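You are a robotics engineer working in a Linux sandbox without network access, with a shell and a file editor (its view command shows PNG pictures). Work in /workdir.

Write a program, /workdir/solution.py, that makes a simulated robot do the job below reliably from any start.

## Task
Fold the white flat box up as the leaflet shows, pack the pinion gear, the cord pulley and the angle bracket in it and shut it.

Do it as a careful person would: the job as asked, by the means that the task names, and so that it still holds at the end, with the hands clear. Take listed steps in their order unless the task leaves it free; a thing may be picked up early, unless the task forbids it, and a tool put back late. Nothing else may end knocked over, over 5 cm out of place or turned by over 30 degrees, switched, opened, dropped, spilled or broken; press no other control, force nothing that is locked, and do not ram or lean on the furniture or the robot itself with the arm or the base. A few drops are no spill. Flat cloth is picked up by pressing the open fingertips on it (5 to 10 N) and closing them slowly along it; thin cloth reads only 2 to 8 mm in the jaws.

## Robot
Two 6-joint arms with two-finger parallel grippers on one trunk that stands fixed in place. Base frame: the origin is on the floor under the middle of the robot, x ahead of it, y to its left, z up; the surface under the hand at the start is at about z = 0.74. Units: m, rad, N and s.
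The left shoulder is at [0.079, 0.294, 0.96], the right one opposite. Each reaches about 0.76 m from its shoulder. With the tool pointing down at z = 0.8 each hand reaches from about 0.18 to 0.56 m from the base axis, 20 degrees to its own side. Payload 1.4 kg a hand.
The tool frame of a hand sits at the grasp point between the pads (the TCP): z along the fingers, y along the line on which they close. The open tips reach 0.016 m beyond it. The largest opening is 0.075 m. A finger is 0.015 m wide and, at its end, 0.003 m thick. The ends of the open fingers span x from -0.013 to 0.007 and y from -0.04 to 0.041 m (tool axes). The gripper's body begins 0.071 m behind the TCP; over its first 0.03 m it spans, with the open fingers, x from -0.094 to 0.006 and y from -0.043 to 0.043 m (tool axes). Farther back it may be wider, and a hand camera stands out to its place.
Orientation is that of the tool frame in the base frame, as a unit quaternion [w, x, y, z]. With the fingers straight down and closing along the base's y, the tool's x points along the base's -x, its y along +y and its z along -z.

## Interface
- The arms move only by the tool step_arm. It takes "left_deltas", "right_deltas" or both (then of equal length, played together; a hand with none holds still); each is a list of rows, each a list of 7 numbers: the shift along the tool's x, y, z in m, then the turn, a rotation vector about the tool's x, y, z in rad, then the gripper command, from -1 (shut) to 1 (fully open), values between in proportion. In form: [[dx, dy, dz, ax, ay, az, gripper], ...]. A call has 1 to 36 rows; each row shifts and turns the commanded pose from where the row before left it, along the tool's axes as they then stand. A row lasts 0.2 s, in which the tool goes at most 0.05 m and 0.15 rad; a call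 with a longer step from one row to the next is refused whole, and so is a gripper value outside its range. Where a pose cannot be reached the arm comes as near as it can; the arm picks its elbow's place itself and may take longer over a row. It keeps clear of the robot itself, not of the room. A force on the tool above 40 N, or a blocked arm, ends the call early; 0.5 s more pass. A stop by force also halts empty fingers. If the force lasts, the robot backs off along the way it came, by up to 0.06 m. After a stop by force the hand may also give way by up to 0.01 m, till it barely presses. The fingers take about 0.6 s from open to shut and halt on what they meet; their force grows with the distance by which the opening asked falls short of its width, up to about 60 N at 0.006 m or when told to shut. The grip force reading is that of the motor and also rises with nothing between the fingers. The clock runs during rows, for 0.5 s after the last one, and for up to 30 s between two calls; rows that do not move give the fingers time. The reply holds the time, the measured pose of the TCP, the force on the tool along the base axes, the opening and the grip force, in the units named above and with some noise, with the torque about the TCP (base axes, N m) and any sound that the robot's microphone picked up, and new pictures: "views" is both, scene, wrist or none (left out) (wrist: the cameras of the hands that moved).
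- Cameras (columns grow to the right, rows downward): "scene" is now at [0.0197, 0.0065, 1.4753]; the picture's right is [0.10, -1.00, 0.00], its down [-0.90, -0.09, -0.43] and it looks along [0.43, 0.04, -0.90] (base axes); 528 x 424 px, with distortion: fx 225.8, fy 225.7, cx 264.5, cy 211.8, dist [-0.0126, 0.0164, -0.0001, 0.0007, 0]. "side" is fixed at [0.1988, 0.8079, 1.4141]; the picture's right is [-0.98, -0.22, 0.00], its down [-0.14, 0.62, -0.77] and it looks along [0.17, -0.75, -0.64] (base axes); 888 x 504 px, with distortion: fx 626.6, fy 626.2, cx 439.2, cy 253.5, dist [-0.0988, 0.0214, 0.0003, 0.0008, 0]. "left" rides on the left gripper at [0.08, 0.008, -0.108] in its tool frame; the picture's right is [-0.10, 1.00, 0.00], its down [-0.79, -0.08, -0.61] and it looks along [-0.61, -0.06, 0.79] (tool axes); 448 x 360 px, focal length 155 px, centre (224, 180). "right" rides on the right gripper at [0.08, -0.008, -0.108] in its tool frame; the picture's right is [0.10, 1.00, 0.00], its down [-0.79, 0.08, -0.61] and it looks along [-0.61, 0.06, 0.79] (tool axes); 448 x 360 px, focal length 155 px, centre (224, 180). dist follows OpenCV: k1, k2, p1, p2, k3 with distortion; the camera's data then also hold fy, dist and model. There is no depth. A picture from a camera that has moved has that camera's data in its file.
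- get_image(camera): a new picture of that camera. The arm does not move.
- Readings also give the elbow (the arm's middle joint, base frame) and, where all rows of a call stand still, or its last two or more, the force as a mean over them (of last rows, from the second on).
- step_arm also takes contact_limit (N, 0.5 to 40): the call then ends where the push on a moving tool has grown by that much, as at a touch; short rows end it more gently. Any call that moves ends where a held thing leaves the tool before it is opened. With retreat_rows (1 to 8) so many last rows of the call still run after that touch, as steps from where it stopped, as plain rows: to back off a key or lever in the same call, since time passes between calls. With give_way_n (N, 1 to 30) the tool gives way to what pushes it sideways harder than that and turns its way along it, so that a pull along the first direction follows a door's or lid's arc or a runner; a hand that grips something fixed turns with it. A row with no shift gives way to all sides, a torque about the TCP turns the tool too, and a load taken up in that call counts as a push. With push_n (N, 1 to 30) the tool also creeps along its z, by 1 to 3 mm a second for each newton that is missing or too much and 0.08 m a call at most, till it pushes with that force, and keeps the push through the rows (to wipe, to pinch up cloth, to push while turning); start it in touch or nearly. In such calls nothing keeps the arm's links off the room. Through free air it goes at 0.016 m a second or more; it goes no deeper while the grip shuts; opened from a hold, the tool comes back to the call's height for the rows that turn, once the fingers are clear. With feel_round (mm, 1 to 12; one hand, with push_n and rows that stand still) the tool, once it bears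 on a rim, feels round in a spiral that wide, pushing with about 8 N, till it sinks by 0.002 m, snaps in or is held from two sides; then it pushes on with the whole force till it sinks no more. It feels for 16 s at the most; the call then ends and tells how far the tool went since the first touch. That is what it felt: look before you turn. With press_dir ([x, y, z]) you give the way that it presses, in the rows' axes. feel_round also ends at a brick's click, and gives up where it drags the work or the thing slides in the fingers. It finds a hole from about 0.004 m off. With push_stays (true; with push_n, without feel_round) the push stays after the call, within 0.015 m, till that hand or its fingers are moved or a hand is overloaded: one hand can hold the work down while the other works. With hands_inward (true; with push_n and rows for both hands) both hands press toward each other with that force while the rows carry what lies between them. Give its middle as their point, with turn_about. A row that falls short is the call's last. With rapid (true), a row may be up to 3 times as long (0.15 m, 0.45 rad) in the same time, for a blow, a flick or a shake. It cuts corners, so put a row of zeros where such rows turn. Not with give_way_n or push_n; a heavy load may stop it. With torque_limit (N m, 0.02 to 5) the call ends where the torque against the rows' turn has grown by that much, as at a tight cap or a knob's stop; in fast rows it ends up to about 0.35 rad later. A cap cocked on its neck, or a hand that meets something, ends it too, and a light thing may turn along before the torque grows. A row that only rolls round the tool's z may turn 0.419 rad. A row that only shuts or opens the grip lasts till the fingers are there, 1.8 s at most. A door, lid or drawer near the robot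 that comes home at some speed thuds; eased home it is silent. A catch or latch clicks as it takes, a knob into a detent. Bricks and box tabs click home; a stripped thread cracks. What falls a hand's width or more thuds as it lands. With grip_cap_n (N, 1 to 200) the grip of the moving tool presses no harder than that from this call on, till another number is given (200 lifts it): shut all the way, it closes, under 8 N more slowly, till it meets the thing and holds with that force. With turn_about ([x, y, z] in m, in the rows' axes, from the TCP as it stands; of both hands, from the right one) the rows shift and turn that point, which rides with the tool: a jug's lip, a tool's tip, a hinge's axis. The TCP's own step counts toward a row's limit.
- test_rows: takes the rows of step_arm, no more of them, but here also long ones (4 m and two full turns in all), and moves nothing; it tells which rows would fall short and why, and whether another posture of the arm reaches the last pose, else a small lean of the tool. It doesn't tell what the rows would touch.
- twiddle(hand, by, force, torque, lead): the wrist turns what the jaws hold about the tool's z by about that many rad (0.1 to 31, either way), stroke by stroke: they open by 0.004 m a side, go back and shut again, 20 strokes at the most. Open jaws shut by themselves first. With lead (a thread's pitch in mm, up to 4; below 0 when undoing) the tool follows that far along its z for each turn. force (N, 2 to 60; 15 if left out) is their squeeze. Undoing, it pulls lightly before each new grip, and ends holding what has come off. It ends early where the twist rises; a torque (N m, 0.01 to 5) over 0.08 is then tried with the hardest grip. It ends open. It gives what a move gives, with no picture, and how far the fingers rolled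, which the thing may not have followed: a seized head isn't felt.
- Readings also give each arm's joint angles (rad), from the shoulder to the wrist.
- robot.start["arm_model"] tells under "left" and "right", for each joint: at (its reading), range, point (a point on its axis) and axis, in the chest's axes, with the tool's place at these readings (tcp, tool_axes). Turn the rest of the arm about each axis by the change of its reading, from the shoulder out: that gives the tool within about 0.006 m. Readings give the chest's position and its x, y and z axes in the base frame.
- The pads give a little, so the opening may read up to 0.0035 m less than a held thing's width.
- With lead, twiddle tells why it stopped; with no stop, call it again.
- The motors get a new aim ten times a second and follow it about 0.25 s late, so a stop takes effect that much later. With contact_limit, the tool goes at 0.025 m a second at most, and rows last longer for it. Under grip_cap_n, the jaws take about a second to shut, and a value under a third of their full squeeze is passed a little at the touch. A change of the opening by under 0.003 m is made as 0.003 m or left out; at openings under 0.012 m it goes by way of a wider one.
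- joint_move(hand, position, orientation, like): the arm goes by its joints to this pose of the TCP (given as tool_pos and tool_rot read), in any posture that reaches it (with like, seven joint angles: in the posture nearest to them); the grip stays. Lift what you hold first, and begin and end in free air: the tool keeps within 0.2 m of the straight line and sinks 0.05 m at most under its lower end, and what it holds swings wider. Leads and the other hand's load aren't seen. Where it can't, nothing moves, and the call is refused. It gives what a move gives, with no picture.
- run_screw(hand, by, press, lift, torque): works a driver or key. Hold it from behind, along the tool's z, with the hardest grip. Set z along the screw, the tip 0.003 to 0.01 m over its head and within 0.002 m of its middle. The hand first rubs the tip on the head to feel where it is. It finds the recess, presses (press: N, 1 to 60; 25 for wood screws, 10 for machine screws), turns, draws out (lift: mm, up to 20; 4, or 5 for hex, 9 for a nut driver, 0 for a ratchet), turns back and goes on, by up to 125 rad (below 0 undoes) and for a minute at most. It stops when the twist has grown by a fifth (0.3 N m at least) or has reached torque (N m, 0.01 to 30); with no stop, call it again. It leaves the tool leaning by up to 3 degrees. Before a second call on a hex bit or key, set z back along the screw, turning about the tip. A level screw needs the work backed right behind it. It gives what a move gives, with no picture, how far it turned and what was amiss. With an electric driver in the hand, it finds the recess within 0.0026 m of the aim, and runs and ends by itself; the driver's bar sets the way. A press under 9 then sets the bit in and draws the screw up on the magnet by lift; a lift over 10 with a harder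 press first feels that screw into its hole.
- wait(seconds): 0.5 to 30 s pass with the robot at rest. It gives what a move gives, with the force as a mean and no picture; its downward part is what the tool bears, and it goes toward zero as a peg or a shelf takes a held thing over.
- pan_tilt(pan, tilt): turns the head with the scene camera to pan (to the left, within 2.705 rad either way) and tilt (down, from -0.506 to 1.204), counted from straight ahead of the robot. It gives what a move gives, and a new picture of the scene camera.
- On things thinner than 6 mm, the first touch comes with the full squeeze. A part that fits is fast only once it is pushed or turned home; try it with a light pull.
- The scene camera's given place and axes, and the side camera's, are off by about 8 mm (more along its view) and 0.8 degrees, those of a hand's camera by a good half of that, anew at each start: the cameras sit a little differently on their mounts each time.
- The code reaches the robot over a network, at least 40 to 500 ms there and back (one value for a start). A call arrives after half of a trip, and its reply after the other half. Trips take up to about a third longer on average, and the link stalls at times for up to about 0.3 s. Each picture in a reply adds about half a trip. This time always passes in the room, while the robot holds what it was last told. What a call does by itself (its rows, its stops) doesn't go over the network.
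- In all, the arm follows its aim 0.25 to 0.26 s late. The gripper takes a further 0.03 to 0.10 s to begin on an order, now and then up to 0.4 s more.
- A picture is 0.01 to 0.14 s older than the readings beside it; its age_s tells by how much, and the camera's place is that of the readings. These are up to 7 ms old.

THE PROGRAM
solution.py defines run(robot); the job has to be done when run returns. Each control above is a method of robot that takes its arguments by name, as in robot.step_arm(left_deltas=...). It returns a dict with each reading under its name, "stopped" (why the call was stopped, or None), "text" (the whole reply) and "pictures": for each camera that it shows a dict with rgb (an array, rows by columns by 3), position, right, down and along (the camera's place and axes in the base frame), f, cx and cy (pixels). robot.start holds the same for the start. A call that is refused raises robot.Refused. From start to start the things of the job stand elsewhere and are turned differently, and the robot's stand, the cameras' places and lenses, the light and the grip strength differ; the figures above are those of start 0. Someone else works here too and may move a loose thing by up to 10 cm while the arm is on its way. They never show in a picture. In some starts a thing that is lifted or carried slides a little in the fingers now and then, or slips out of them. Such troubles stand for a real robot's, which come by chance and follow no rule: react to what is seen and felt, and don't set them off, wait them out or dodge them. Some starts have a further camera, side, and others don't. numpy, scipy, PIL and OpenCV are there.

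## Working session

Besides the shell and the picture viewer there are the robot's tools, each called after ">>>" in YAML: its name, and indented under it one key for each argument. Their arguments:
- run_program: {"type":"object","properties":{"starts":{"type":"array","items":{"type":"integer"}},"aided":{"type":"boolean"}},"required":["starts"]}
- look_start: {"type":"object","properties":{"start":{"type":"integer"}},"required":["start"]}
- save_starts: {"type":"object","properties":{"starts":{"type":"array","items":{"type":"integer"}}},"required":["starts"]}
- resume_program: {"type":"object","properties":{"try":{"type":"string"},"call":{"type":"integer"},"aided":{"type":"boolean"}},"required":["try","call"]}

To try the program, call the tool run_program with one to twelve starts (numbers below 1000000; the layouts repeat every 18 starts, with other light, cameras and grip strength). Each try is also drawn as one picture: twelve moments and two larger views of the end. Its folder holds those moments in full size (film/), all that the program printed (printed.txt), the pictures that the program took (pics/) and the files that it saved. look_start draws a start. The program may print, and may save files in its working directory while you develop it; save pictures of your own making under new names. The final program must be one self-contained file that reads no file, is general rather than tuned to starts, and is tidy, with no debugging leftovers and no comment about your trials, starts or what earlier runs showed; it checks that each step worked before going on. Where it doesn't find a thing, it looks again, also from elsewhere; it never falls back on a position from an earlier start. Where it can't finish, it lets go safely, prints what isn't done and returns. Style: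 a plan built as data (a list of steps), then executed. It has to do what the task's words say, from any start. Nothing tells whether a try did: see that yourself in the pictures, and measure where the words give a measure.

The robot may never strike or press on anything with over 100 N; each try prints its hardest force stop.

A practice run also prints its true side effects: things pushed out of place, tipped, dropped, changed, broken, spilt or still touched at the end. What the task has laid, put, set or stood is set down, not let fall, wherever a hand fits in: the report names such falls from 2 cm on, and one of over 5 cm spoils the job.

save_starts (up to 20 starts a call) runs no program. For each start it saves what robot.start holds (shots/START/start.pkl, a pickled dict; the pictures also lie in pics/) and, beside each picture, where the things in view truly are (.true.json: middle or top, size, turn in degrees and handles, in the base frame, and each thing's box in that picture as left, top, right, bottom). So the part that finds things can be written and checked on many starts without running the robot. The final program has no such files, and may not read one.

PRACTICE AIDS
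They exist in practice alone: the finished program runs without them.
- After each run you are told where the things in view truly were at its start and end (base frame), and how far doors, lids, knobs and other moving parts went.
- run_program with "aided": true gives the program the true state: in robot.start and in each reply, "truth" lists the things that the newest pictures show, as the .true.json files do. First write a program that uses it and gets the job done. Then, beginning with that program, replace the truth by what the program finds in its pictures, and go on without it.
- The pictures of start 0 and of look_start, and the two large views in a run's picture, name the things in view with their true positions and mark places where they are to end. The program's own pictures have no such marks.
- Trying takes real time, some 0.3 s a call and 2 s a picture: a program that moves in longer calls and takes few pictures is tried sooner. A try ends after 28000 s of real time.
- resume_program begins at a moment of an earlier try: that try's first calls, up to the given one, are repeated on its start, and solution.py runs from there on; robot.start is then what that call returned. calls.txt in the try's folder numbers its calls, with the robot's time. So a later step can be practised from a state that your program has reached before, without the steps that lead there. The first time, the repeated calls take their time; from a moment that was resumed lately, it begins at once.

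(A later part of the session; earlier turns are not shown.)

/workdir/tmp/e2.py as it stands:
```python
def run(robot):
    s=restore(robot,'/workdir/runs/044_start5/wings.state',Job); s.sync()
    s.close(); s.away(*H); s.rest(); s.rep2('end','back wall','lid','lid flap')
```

```bash
cd /workdir && wc -l dev/*.py tmp/e2.py && cat mk.sh
```

```text
  145 dev/arm.py
   48 dev/base.py
  164 dev/core.py
   45 dev/flat.py
   22 dev/model.py
   52 dev/mot.py
   16 dev/sheet.py
  262 dev/skills.py
   20 dev/vis.py
    3 tmp/e2.py
  777 total
cat dev/base.py dev/vis.py dev/flat.py dev/core.py dev/model.py dev/skills.py "$@" > solution.py
```

```bash
cd /workdir && cat dev/base.py dev/core.py
```

```text
import numpy as np, cv2, pickle, time, os
from scipy.spatial.transform import Rotation as Rot
np.set_printoptions(precision=4,suppress=True,linewidth=200)
import math
def rv(v):
    x,y,z=map(float,v); t=math.sqrt(x*x+y*y+z*z)
    if t<1e-12: return np.eye(3)
    x,y,z,c,n=x/t,y/t,z/t,math.cos(t),math.sin(t); k=1-c
    return np.array([[c+x*x*k,x*y*k-z*n,x*z*k+y*n],[x*y*k+z*n,c+y*y*k,y*z*k-x*n],[x*z*k-y*n,y*z*k+x*n,c+z*z*k]])
def cross(a,b):
    a,b=np.asarray(a).T,np.asarray(b).T
    return np.array([a[1]*b[2]-a[2]*b[1],a[2]*b[0]-a[0]*b[2],a[0]*b[1]-a[1]*b[0]]).T
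def logR(R):
    w=np.array([R[2,1]-R[1,2],R[0,2]-R[2,0],R[1,0]-R[0,1]])/2; n=math.sqrt(w@w); c=(R[0,0]+R[1,1]+R[2,2]-1)/2
    return Rot.from_matrix(R).as_rotvec() if c<-.9 else w*(math.atan2(n,c)/n if n>1e-9 else 1)
def q2R(q): return Rot.from_quat([q[1],q[2],q[3],q[0]]).as_matrix()
def R2q(R):
    q=Rot.from_matrix(R).as_quat(); return [q[3],q[0],q[1],q[2]]
def Rz(d): return rv([0,0,np.radians(d)])
def Rx(d): return rv([np.radians(d),0,0])
def Ry(d): return rv([0,np.radians(d),0])
DOWN=np.diag([-1.,1,-1])
IDX=[0,1,3,4,5,6]
class Kin:
    def __init__(s,m,chest=(0,0,.96)):
        s.at=np.array(m['at'])[IDX]; s.rng=np.array(m['range'])[IDX]
        s.pt=np.array(m['point'])[IDX]+chest; s.ax=np.array(m['axis'])[IDX]; s.ax/=np.linalg.norm(s.ax,axis=1)[:,None]
        s.tcp=np.array(m['tcp'])+chest; s.R=Rot.from_matrix(np.array(m['tool_axes']).T).as_matrix()
    def fk(s,q,full=False):
        R=np.eye(3); t=np.zeros(3); P=[];A=[]
        for i in range(6):
            P.append(R@s.pt[i]+t); A.append(R@s.ax[i])
            Ri=rv(s.ax[i]*(q[i]-s.at[i])); t=t+R@(s.pt[i]-Ri@s.pt[i]); R=R@Ri
        p=R@s.tcp+t; Rt=R@s.R
        if full: return p,Rt,np.array(P),np.array(A)
        return p,Rt
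    def jac(s,q):
        p,R,P,A=s.fk(q,True); return np.vstack([cross(A,p-P).T,A.T])
    def ik(s,p,R,q0=None,lim=True):
        q=np.array(s.at if q0 is None else q0,float)
        for it in range(80):
            pp,RR,P,A=s.fk(q,True); e=np.r_[p-pp,.2*logR(R@RR.T)]
            if np.linalg.norm(e)<1e-5: break
            J=np.vstack([cross(A,pp-P).T,.2*A.T])
            dq=np.linalg.solve(J.T@J+1e-5*np.eye(6),J.T@e); dq*=min(1,.4/np.abs(dq).max())
            q=q+dq
            if lim: q=np.clip(q,s.rng[:,0],s.rng[:,1])
        return q,np.linalg.norm(e)
from scipy.optimize import least_squares
from dataclasses import dataclass, field, replace
H=('left','right'); SIGN={'left':-1,'right':1}; OTHER={'left':'right','right':'left'}
MOUNT={'left':(np.array([.08,.008,-.108]),rv([-0.4975,-0.548,1.6016])),'right':(np.array([.08,-.008,-.108]),rv([-0.5335,-0.4835,1.4152]))}
TIPS=np.array([[.005,-.0391,.0165],[.005,.0391,.0165]]); TIP=np.array([0,0,.0165]); UP=np.array([0,0,1.]); OPEN=.075
KP=np.array([80,80,80,10,10,10.]); FLEX=np.radians([0,.07,.1,.8,1.,0]); TABLE=.74; GIVE=.55*FLEX
class Trouble(Exception): pass
class Aim:
    """where a point of the tool (off, tool axes) is to be, with the tool's axes, the opening and the force to exert"""
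    def __init__(s,p,R,off=TIP,grip=None,force=(0,0,0),free=False):
        s.p,s.R,s.off,s.grip,s.force,s.free=np.array(p,float),R,np.array(off,float),grip,np.array(force,float),free
    def but(s,**k): return Aim(**{**s.__dict__,**k})
    def moved(s,d,**k): return s.but(p=s.p+d,**k)
    @property
    def tcp(s): return s.p-s.R@s.off
    def toward(s,o,t):
        p0=s.tcp+s.R@o.off if not np.allclose(s.off[[0,2]],o.off[[0,2]]) or s.off[1]*o.off[1]<=0 else None
        a=s if p0 is None else s.but(p=p0,off=o.off); mix=lambda x,y:x+(y-x)*t
        return Aim(mix(a.p,o.p),s.R@rv(logR(s.R.T@o.R)*t),mix(a.off,o.off),o.grip if o.grip<=0 else mix(s.grip,o.grip),mix(s.force,o.force))
class Arm:
    def __init__(s,h,model,r):
        s.h=h; s.kin=Kin(model); s.x=np.zeros(18); s.fr=np.c_[np.radians([.25,.95,.65,.55,.55,.45]),np.zeros(6)]
        s.P=np.array([np.diag([(.3*d)**2,(.4*d)**2]) for d in s.fr[:,0]]); s.read(r); s.reset(OPEN)
    def reset(s,grip):
        s.qc=s.q.copy(); s.qd=s.q.copy(); s.cmd=s.kin.fk(s.q); s.side=np.zeros(6); p,R=s.pose(s.q); s.aim=Aim(p+R@TIP,R,grip=grip)
    def read(s,r):
        q0=np.array(r[s.h+'_joint angles'])[IDX]; p=np.array(r[s.h+'_tool_pos']); J=s.kin.jac(q0)[:3]
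        s.q=q0+J.T@np.linalg.solve(J@J.T+.03*np.eye(3),p-s.kin.fk(q0)[0]); s.width=r[s.h+'_grip_width']; s.squeeze=r[s.h+'_grasp_force']
    def grav(s,q):
        p,R,P,A=s.kin.fk(q,True); C=np.array([.5*(P[1]+P[2]),.5*(P[2]+P[3]),.5*(P[3]+P[4]),P[5],p+R@[-.044,0,-.08]]); m=np.array([1.47,.98,.47,.4,.6])
        return np.array([A[j]@cross(m[max(j-1,0):]@(C[max(j-1,0):]-P[j]),[0,0,-9.81]) for j in range(6)])
    def slack(s,q,x=None,g=None):
        x=s.x if x is None else x
        return x[:6]+(FLEX+x[12:18])*(s.grav(q) if g is None else g)
    def pose(s,q): return s.kin.fk(q+s.slack(q))
    def load(s):
        e=s.qc-s.q-s.fr[:,1]; return KP*(e-np.clip(e,-s.fr[:,0],s.fr[:,0]))
    def true(s): return s.kin.fk(s.q+s.slack(s.q)-GIVE*s.load())
    def point(s,off=None):
        p,R=s.true(); return p+R@(s.aim.off if off is None else off)
    def touched(s,z):
        p=s.point(); J=s.kin.jac(s.q); j=(J[:3]+cross(J[3:].T,p-s.true()[0]).T)[2]; w=np.array([1,1,1,.3,.3,.3]); s.x[:6]+=w*j*(TABLE+z-p[2])/(w*j@j); print('   dz',round((TABLE+z-p[2])*1e3,1))
    def force(s):
        J=s.kin.jac(s.q); J=J[:3]+cross(J[3:].T,s.kin.fk(s.q)[1]@s.aim.off).T; w=1/(KP*s.fr[:,0])
        return np.linalg.lstsq(J.T*w[:,None],w*KP*(s.qc-s.q-s.fr[:,1]),rcond=None)[0]
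    def camera(s,q,x=None,g=None):
        x=s.x if x is None else x; p,R=s.kin.fk(q+s.slack(q,x,g)); m=MOUNT[s.h]
        return p+R@(m[0]+x[6:9]),R@rv(x[9:12])@m[1]
    def solve(s,a,q0=None):
        if q0 is None:
            d=a.tcp-s.kin.pt[0]; q0=np.array([np.arctan2(d[1],d[0])*np.sign(s.kin.ax[0,2]),.6,1.3,1.,1.57,0])
            R=s.kin.fk(q0)[1]; q0[5]=np.clip(np.sign(s.kin.fk(q0,True)[3][5]@R[:,2])*logR(R.T@a.R)[2],-2,2)
        q,e=s.kin.ik(a.tcp,a.R,q0+s.slack(q0),lim=False); q=q-s.slack(q-s.x[:6])
        return q,(min((q-s.kin.rng[:,0]).min(),(s.kin.rng[:,1]-q).min()) if e<1e-3 else -1)
    def row(s,q,a):
        tau=s.kin.jac(q).T@np.r_[a.force,cross(a.R@a.off,a.force)]; q=q+GIVE*tau; grip=s.aim.grip if a.off[1]*s.aim.off[1]>0<a.grip<s.aim.grip else a.grip; s.aim=a
        s.side=np.clip(s.side+(q-s.qd)/np.radians(.08),-1,1); s.qd=q
        s.qc=q+s.side*s.fr[:,0]+s.fr[:,1]+tau/KP; p,R=s.kin.fk(s.qc); p0,R0=s.cmd
        d,t=R0.T@(p-p0),logR(R0.T@R); cut=min(1,.049/(np.linalg.norm(d)+1e-9),.147/(np.linalg.norm(t)+1e-9)); s.cmd=(p0+R0@d*cut,R0@rv(t*cut))
        return [*map(float,d*cut),*map(float,t*cut),float(np.clip(grip/.0375-1,-1,1))]
    def learn(s,q_before):
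        moved=s.q-q_before; far=np.linalg.norm(moved)
        for j in range(6):
            s.P[j]+=np.diag([.03,.1])*s.fr[j,0]**2*min(1,.15+far)
            h=np.array([s.side[j],1]); e=s.qd[j]-s.q[j]
            if abs(s.side[j])<.9 or (abs(moved[j])<.001 and e*s.side[j]<0): continue
            k=s.P[j]@h/(h@s.P[j]@h+(.15*s.fr[j,0])**2); s.fr[j]+=k*e; s.P[j]-=np.outer(k,h@s.P[j]); s.fr[j,0]=np.clip(s.fr[j,0],.002,.04)
class Rig:
    def __init__(s,robot):
        s.rb=robot; s.r=robot.start; s.arm={h:Arm(h,robot.start['arm_model'][h],s.r) for h in H}; s.n=0; s.T={}
    def note(s,r):
        s.n+=1
        for t in r.get('truth') or []: s.T[t['name'].replace('white flat box ','')]=dict(t,at=s.n)
    def plan(s,P,v,w):
        """the rows' aims and joint angles for lists of aims, one list a hand"""
        out={h:[] for h in P}; cur={h:(s.arm[h].aim,s.arm[h].qd) for h in P}
        for i in range(max(map(len,P.values()))):
            nxt={}; k=1
            for h in P:
                A=s.arm[h]; a,q=cur[h]; b=P[h][i] if i<len(P[h]) and P[h][i] else a.but(free=False); b=b.but(grip=a.grip) if b.grip is None else b; qb=None
                if b.free:
                    qb,m=A.solve(b)
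                    if m<.04: raise Trouble(f'{h} hand cannot reach {b.p} {qb} {m}')
                    F=[A.kin.fk(q+(qb-q)*t) for t in np.linspace(0,1,7)]
                    k=max(k,*(6*max(np.linalg.norm(f[0]-g[0])/.04,np.linalg.norm(logR(f[1].T@g[1]))/.125) for f,g in zip(F,F[1:])))
                else:
                    d,f=np.linalg.norm(b.tcp-a.tcp),np.linalg.norm((b.force-a.force)*[1,1,.4]); t=np.linalg.norm(logR(a.R.T@b.R))
                    k=max(k,d/v,t/w,f/1.5,(d+.005*f)/.04,(t+.02*f)/.135,abs(b.grip-a.grip)/.004*(a.off[1]*b.off[1]>0<b.grip<a.grip))
                nxt[h]=(b,qb)
            k=int(np.ceil(k-1e-6))
            for h in P:
                A=s.arm[h]; a,q=q0=cur[h]; b,qb=nxt[h]
                for t in np.arange(1,k+1)/k:
                    c=a.toward(b,t)
                    if b.free: q=q0[1]+(qb-q0[1])*t
                    else:
                        q,m=A.solve(c,q)
                        if m<.04: raise Trouble(f'{h} hand cannot reach {c.p} {q} {m}')
                    out[h].append((q,c))
                cur[h]=(b,q)
        return out
    def move(s,v=.025,w=.075,hold=1,touch=False,cap=None,**P):
        P={h:a if isinstance(a,list) else [a] for h,a in P.items()}; seq=s.plan(P,v,w); N=len(next(iter(seq.values()))); size=36-hold
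        for i in range(0,N,size):
            kw={'grip_cap_n':cap} if cap else {}; before={h:s.arm[h].q for h in P}
            for h in P:
                kw[h+'_deltas']=[s.arm[h].row(*x) for x in seq[h][i:i+size]+seq[h][-1:]*(hold if i+size>=N else 0)]
            r=s.r=s.rb.step_arm(**kw); s.note(r)
            extra=[l for l in r['text'].split('\n') if not l.startswith(('clock','left_','right_','chest','head','left joints','right joints','truth','stops so'))]
            if extra: print('   !!',s.n,[e[:190] for e in extra])
            if 'out of reach' in r['text']: raise Trouble('short')
            for h in H: s.arm[h].read(r)
            s.clicks+=r['text'].count('click')
            if r['stopped'] or 'commanded pose is now' in r['text']:
                for A in s.arm.values(): A.reset(A.aim.grip)
                return False
            for h in P:
                if not touch and not s.arm[h].aim.force.any(): s.arm[h].learn(before[h])
        return True
    clicks=0
    def insist(s,**k):
        for i in range(6):
            if s.move(touch=True,**k): return
        raise Trouble('stops')
    def grip(s,h,g,cap=None):
        A=s.arm[h]; A.aim=A.aim.but(grip=g); row=[0.]*6+[g/.0375-1]
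        r=s.r=s.rb.step_arm(**{h+'_deltas':[row,row]},**({'grip_cap_n':cap} if cap else {})); s.note(r)
        for k in H: s.arm[k].read(r)
        return A.width
    def settle(s,*hs,tol=.001,n=3):
        for i in range(n):
            todo=[h for h in hs if np.linalg.norm(s.arm[h].point()-s.arm[h].aim.p)>tol]
            if not todo: break
            for h in todo:
                A=s.arm[h]; q,_=A.solve(A.aim,A.qd); e=q-A.q; big=abs(e)*np.maximum(np.linalg.norm(A.kin.jac(q)[:3],axis=0),.05)>tol/3
                A.side=np.where(big,np.sign(e),A.side); A.qd=q
            s.move(**{h:None for h in todo})
    def pic(s,cam,name=None):
        r=s.rb.get_image(camera=cam); s.note(r); c=r['pictures'][cam]
        if cam in H: A=s.arm[cam]; c=with_T(c,*A.camera(A.q)); c['q']=A.q; c['load']=A.load()
        if name: pickle.dump(dict(pic=c,cam=cam,T=s.T,n=s.n,arms={h:(*s.arm[h].true(),s.arm[h].width) for h in H}),open(f'{s.n:03d}_{name}.pkl','wb'))
        return c
    def mark(s,name):
        d={k:v for k,v in s.__dict__.items() if k not in ('rb','r')}; d['arm']={h:{**a.__dict__,'kin':a.kin.__dict__,'aim':a.aim.__dict__} for h,a in s.arm.items()}
        pickle.dump(d,open(name+'.state','wb')); print('MARK',name,'call',s.n,'clock',s.r['clock'])
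def restore(robot,fn,cls=None):
    cls=cls or Rig; b=cls.__new__(cls); b.__dict__=pickle.load(open(fn,'rb')); b.rb=robot; b.r=robot.start
    for h,d in b.arm.items():
        a=Arm.__new__(Arm); a.__dict__=d; k=Kin.__new__(Kin); k.__dict__=d['kin']; a.kin=k; a.aim=Aim(**d['aim']); b.arm[h]=a
    return b
def calibrate(A,obs):
    c0=obs[0][0]; m=MOUNT[A.h]; gs=proj(with_T(c0,*m),TIPS)
    T=[[find_tip(c['rgb'],g) for g in gs] for c,f in obs]; T=np.median([t for t in T if t[0] is not None and t[1] is not None],0)
    G=[A.grav(c['q']) for c,f in obs]; W=[np.linalg.inv(np.linalg.cholesky(np.linalg.inv(f['A'])*.25+np.diag([.0005]*3+[.002]*3)**2)) for c,f in obs]
    def res(x):
        r=[]
        for (c,f),g,w in zip(obs,G,W):
            p,R=A.camera(c['q'],x,g); r+=list(w@np.r_[p-f['p'],logR(R@f['R'].T)])
        r+=list(((proj(with_T(c0,m[0]+x[6:9],rv(x[9:12])@m[1]),TIPS)-T)/.25).ravel())
        return np.r_[r,x/np.r_[.015,.015,.015,.045,.045,.045,[.004]*3,[.01]*3,np.radians([.01,.04,.05,.3,.5,.01])]]
    o=least_squares(res,A.x,x_scale=.01,loss='soft_l1'); A.x=o.x; p,R=A.pose(A.qd); A.aim=A.aim.but(p=p+R@A.aim.off,R=R); return o.cost
def hand(face=0,lean=0,pitch=0):
    """tool axes in the box frame. face: turn of the flare from +v (ccw); lean: top toward the right as seen facing; pitch: top toward the flare"""
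    return Rz(face)@Ry(lean)@Rx(-pitch)@Rz(90)@DOWN
```

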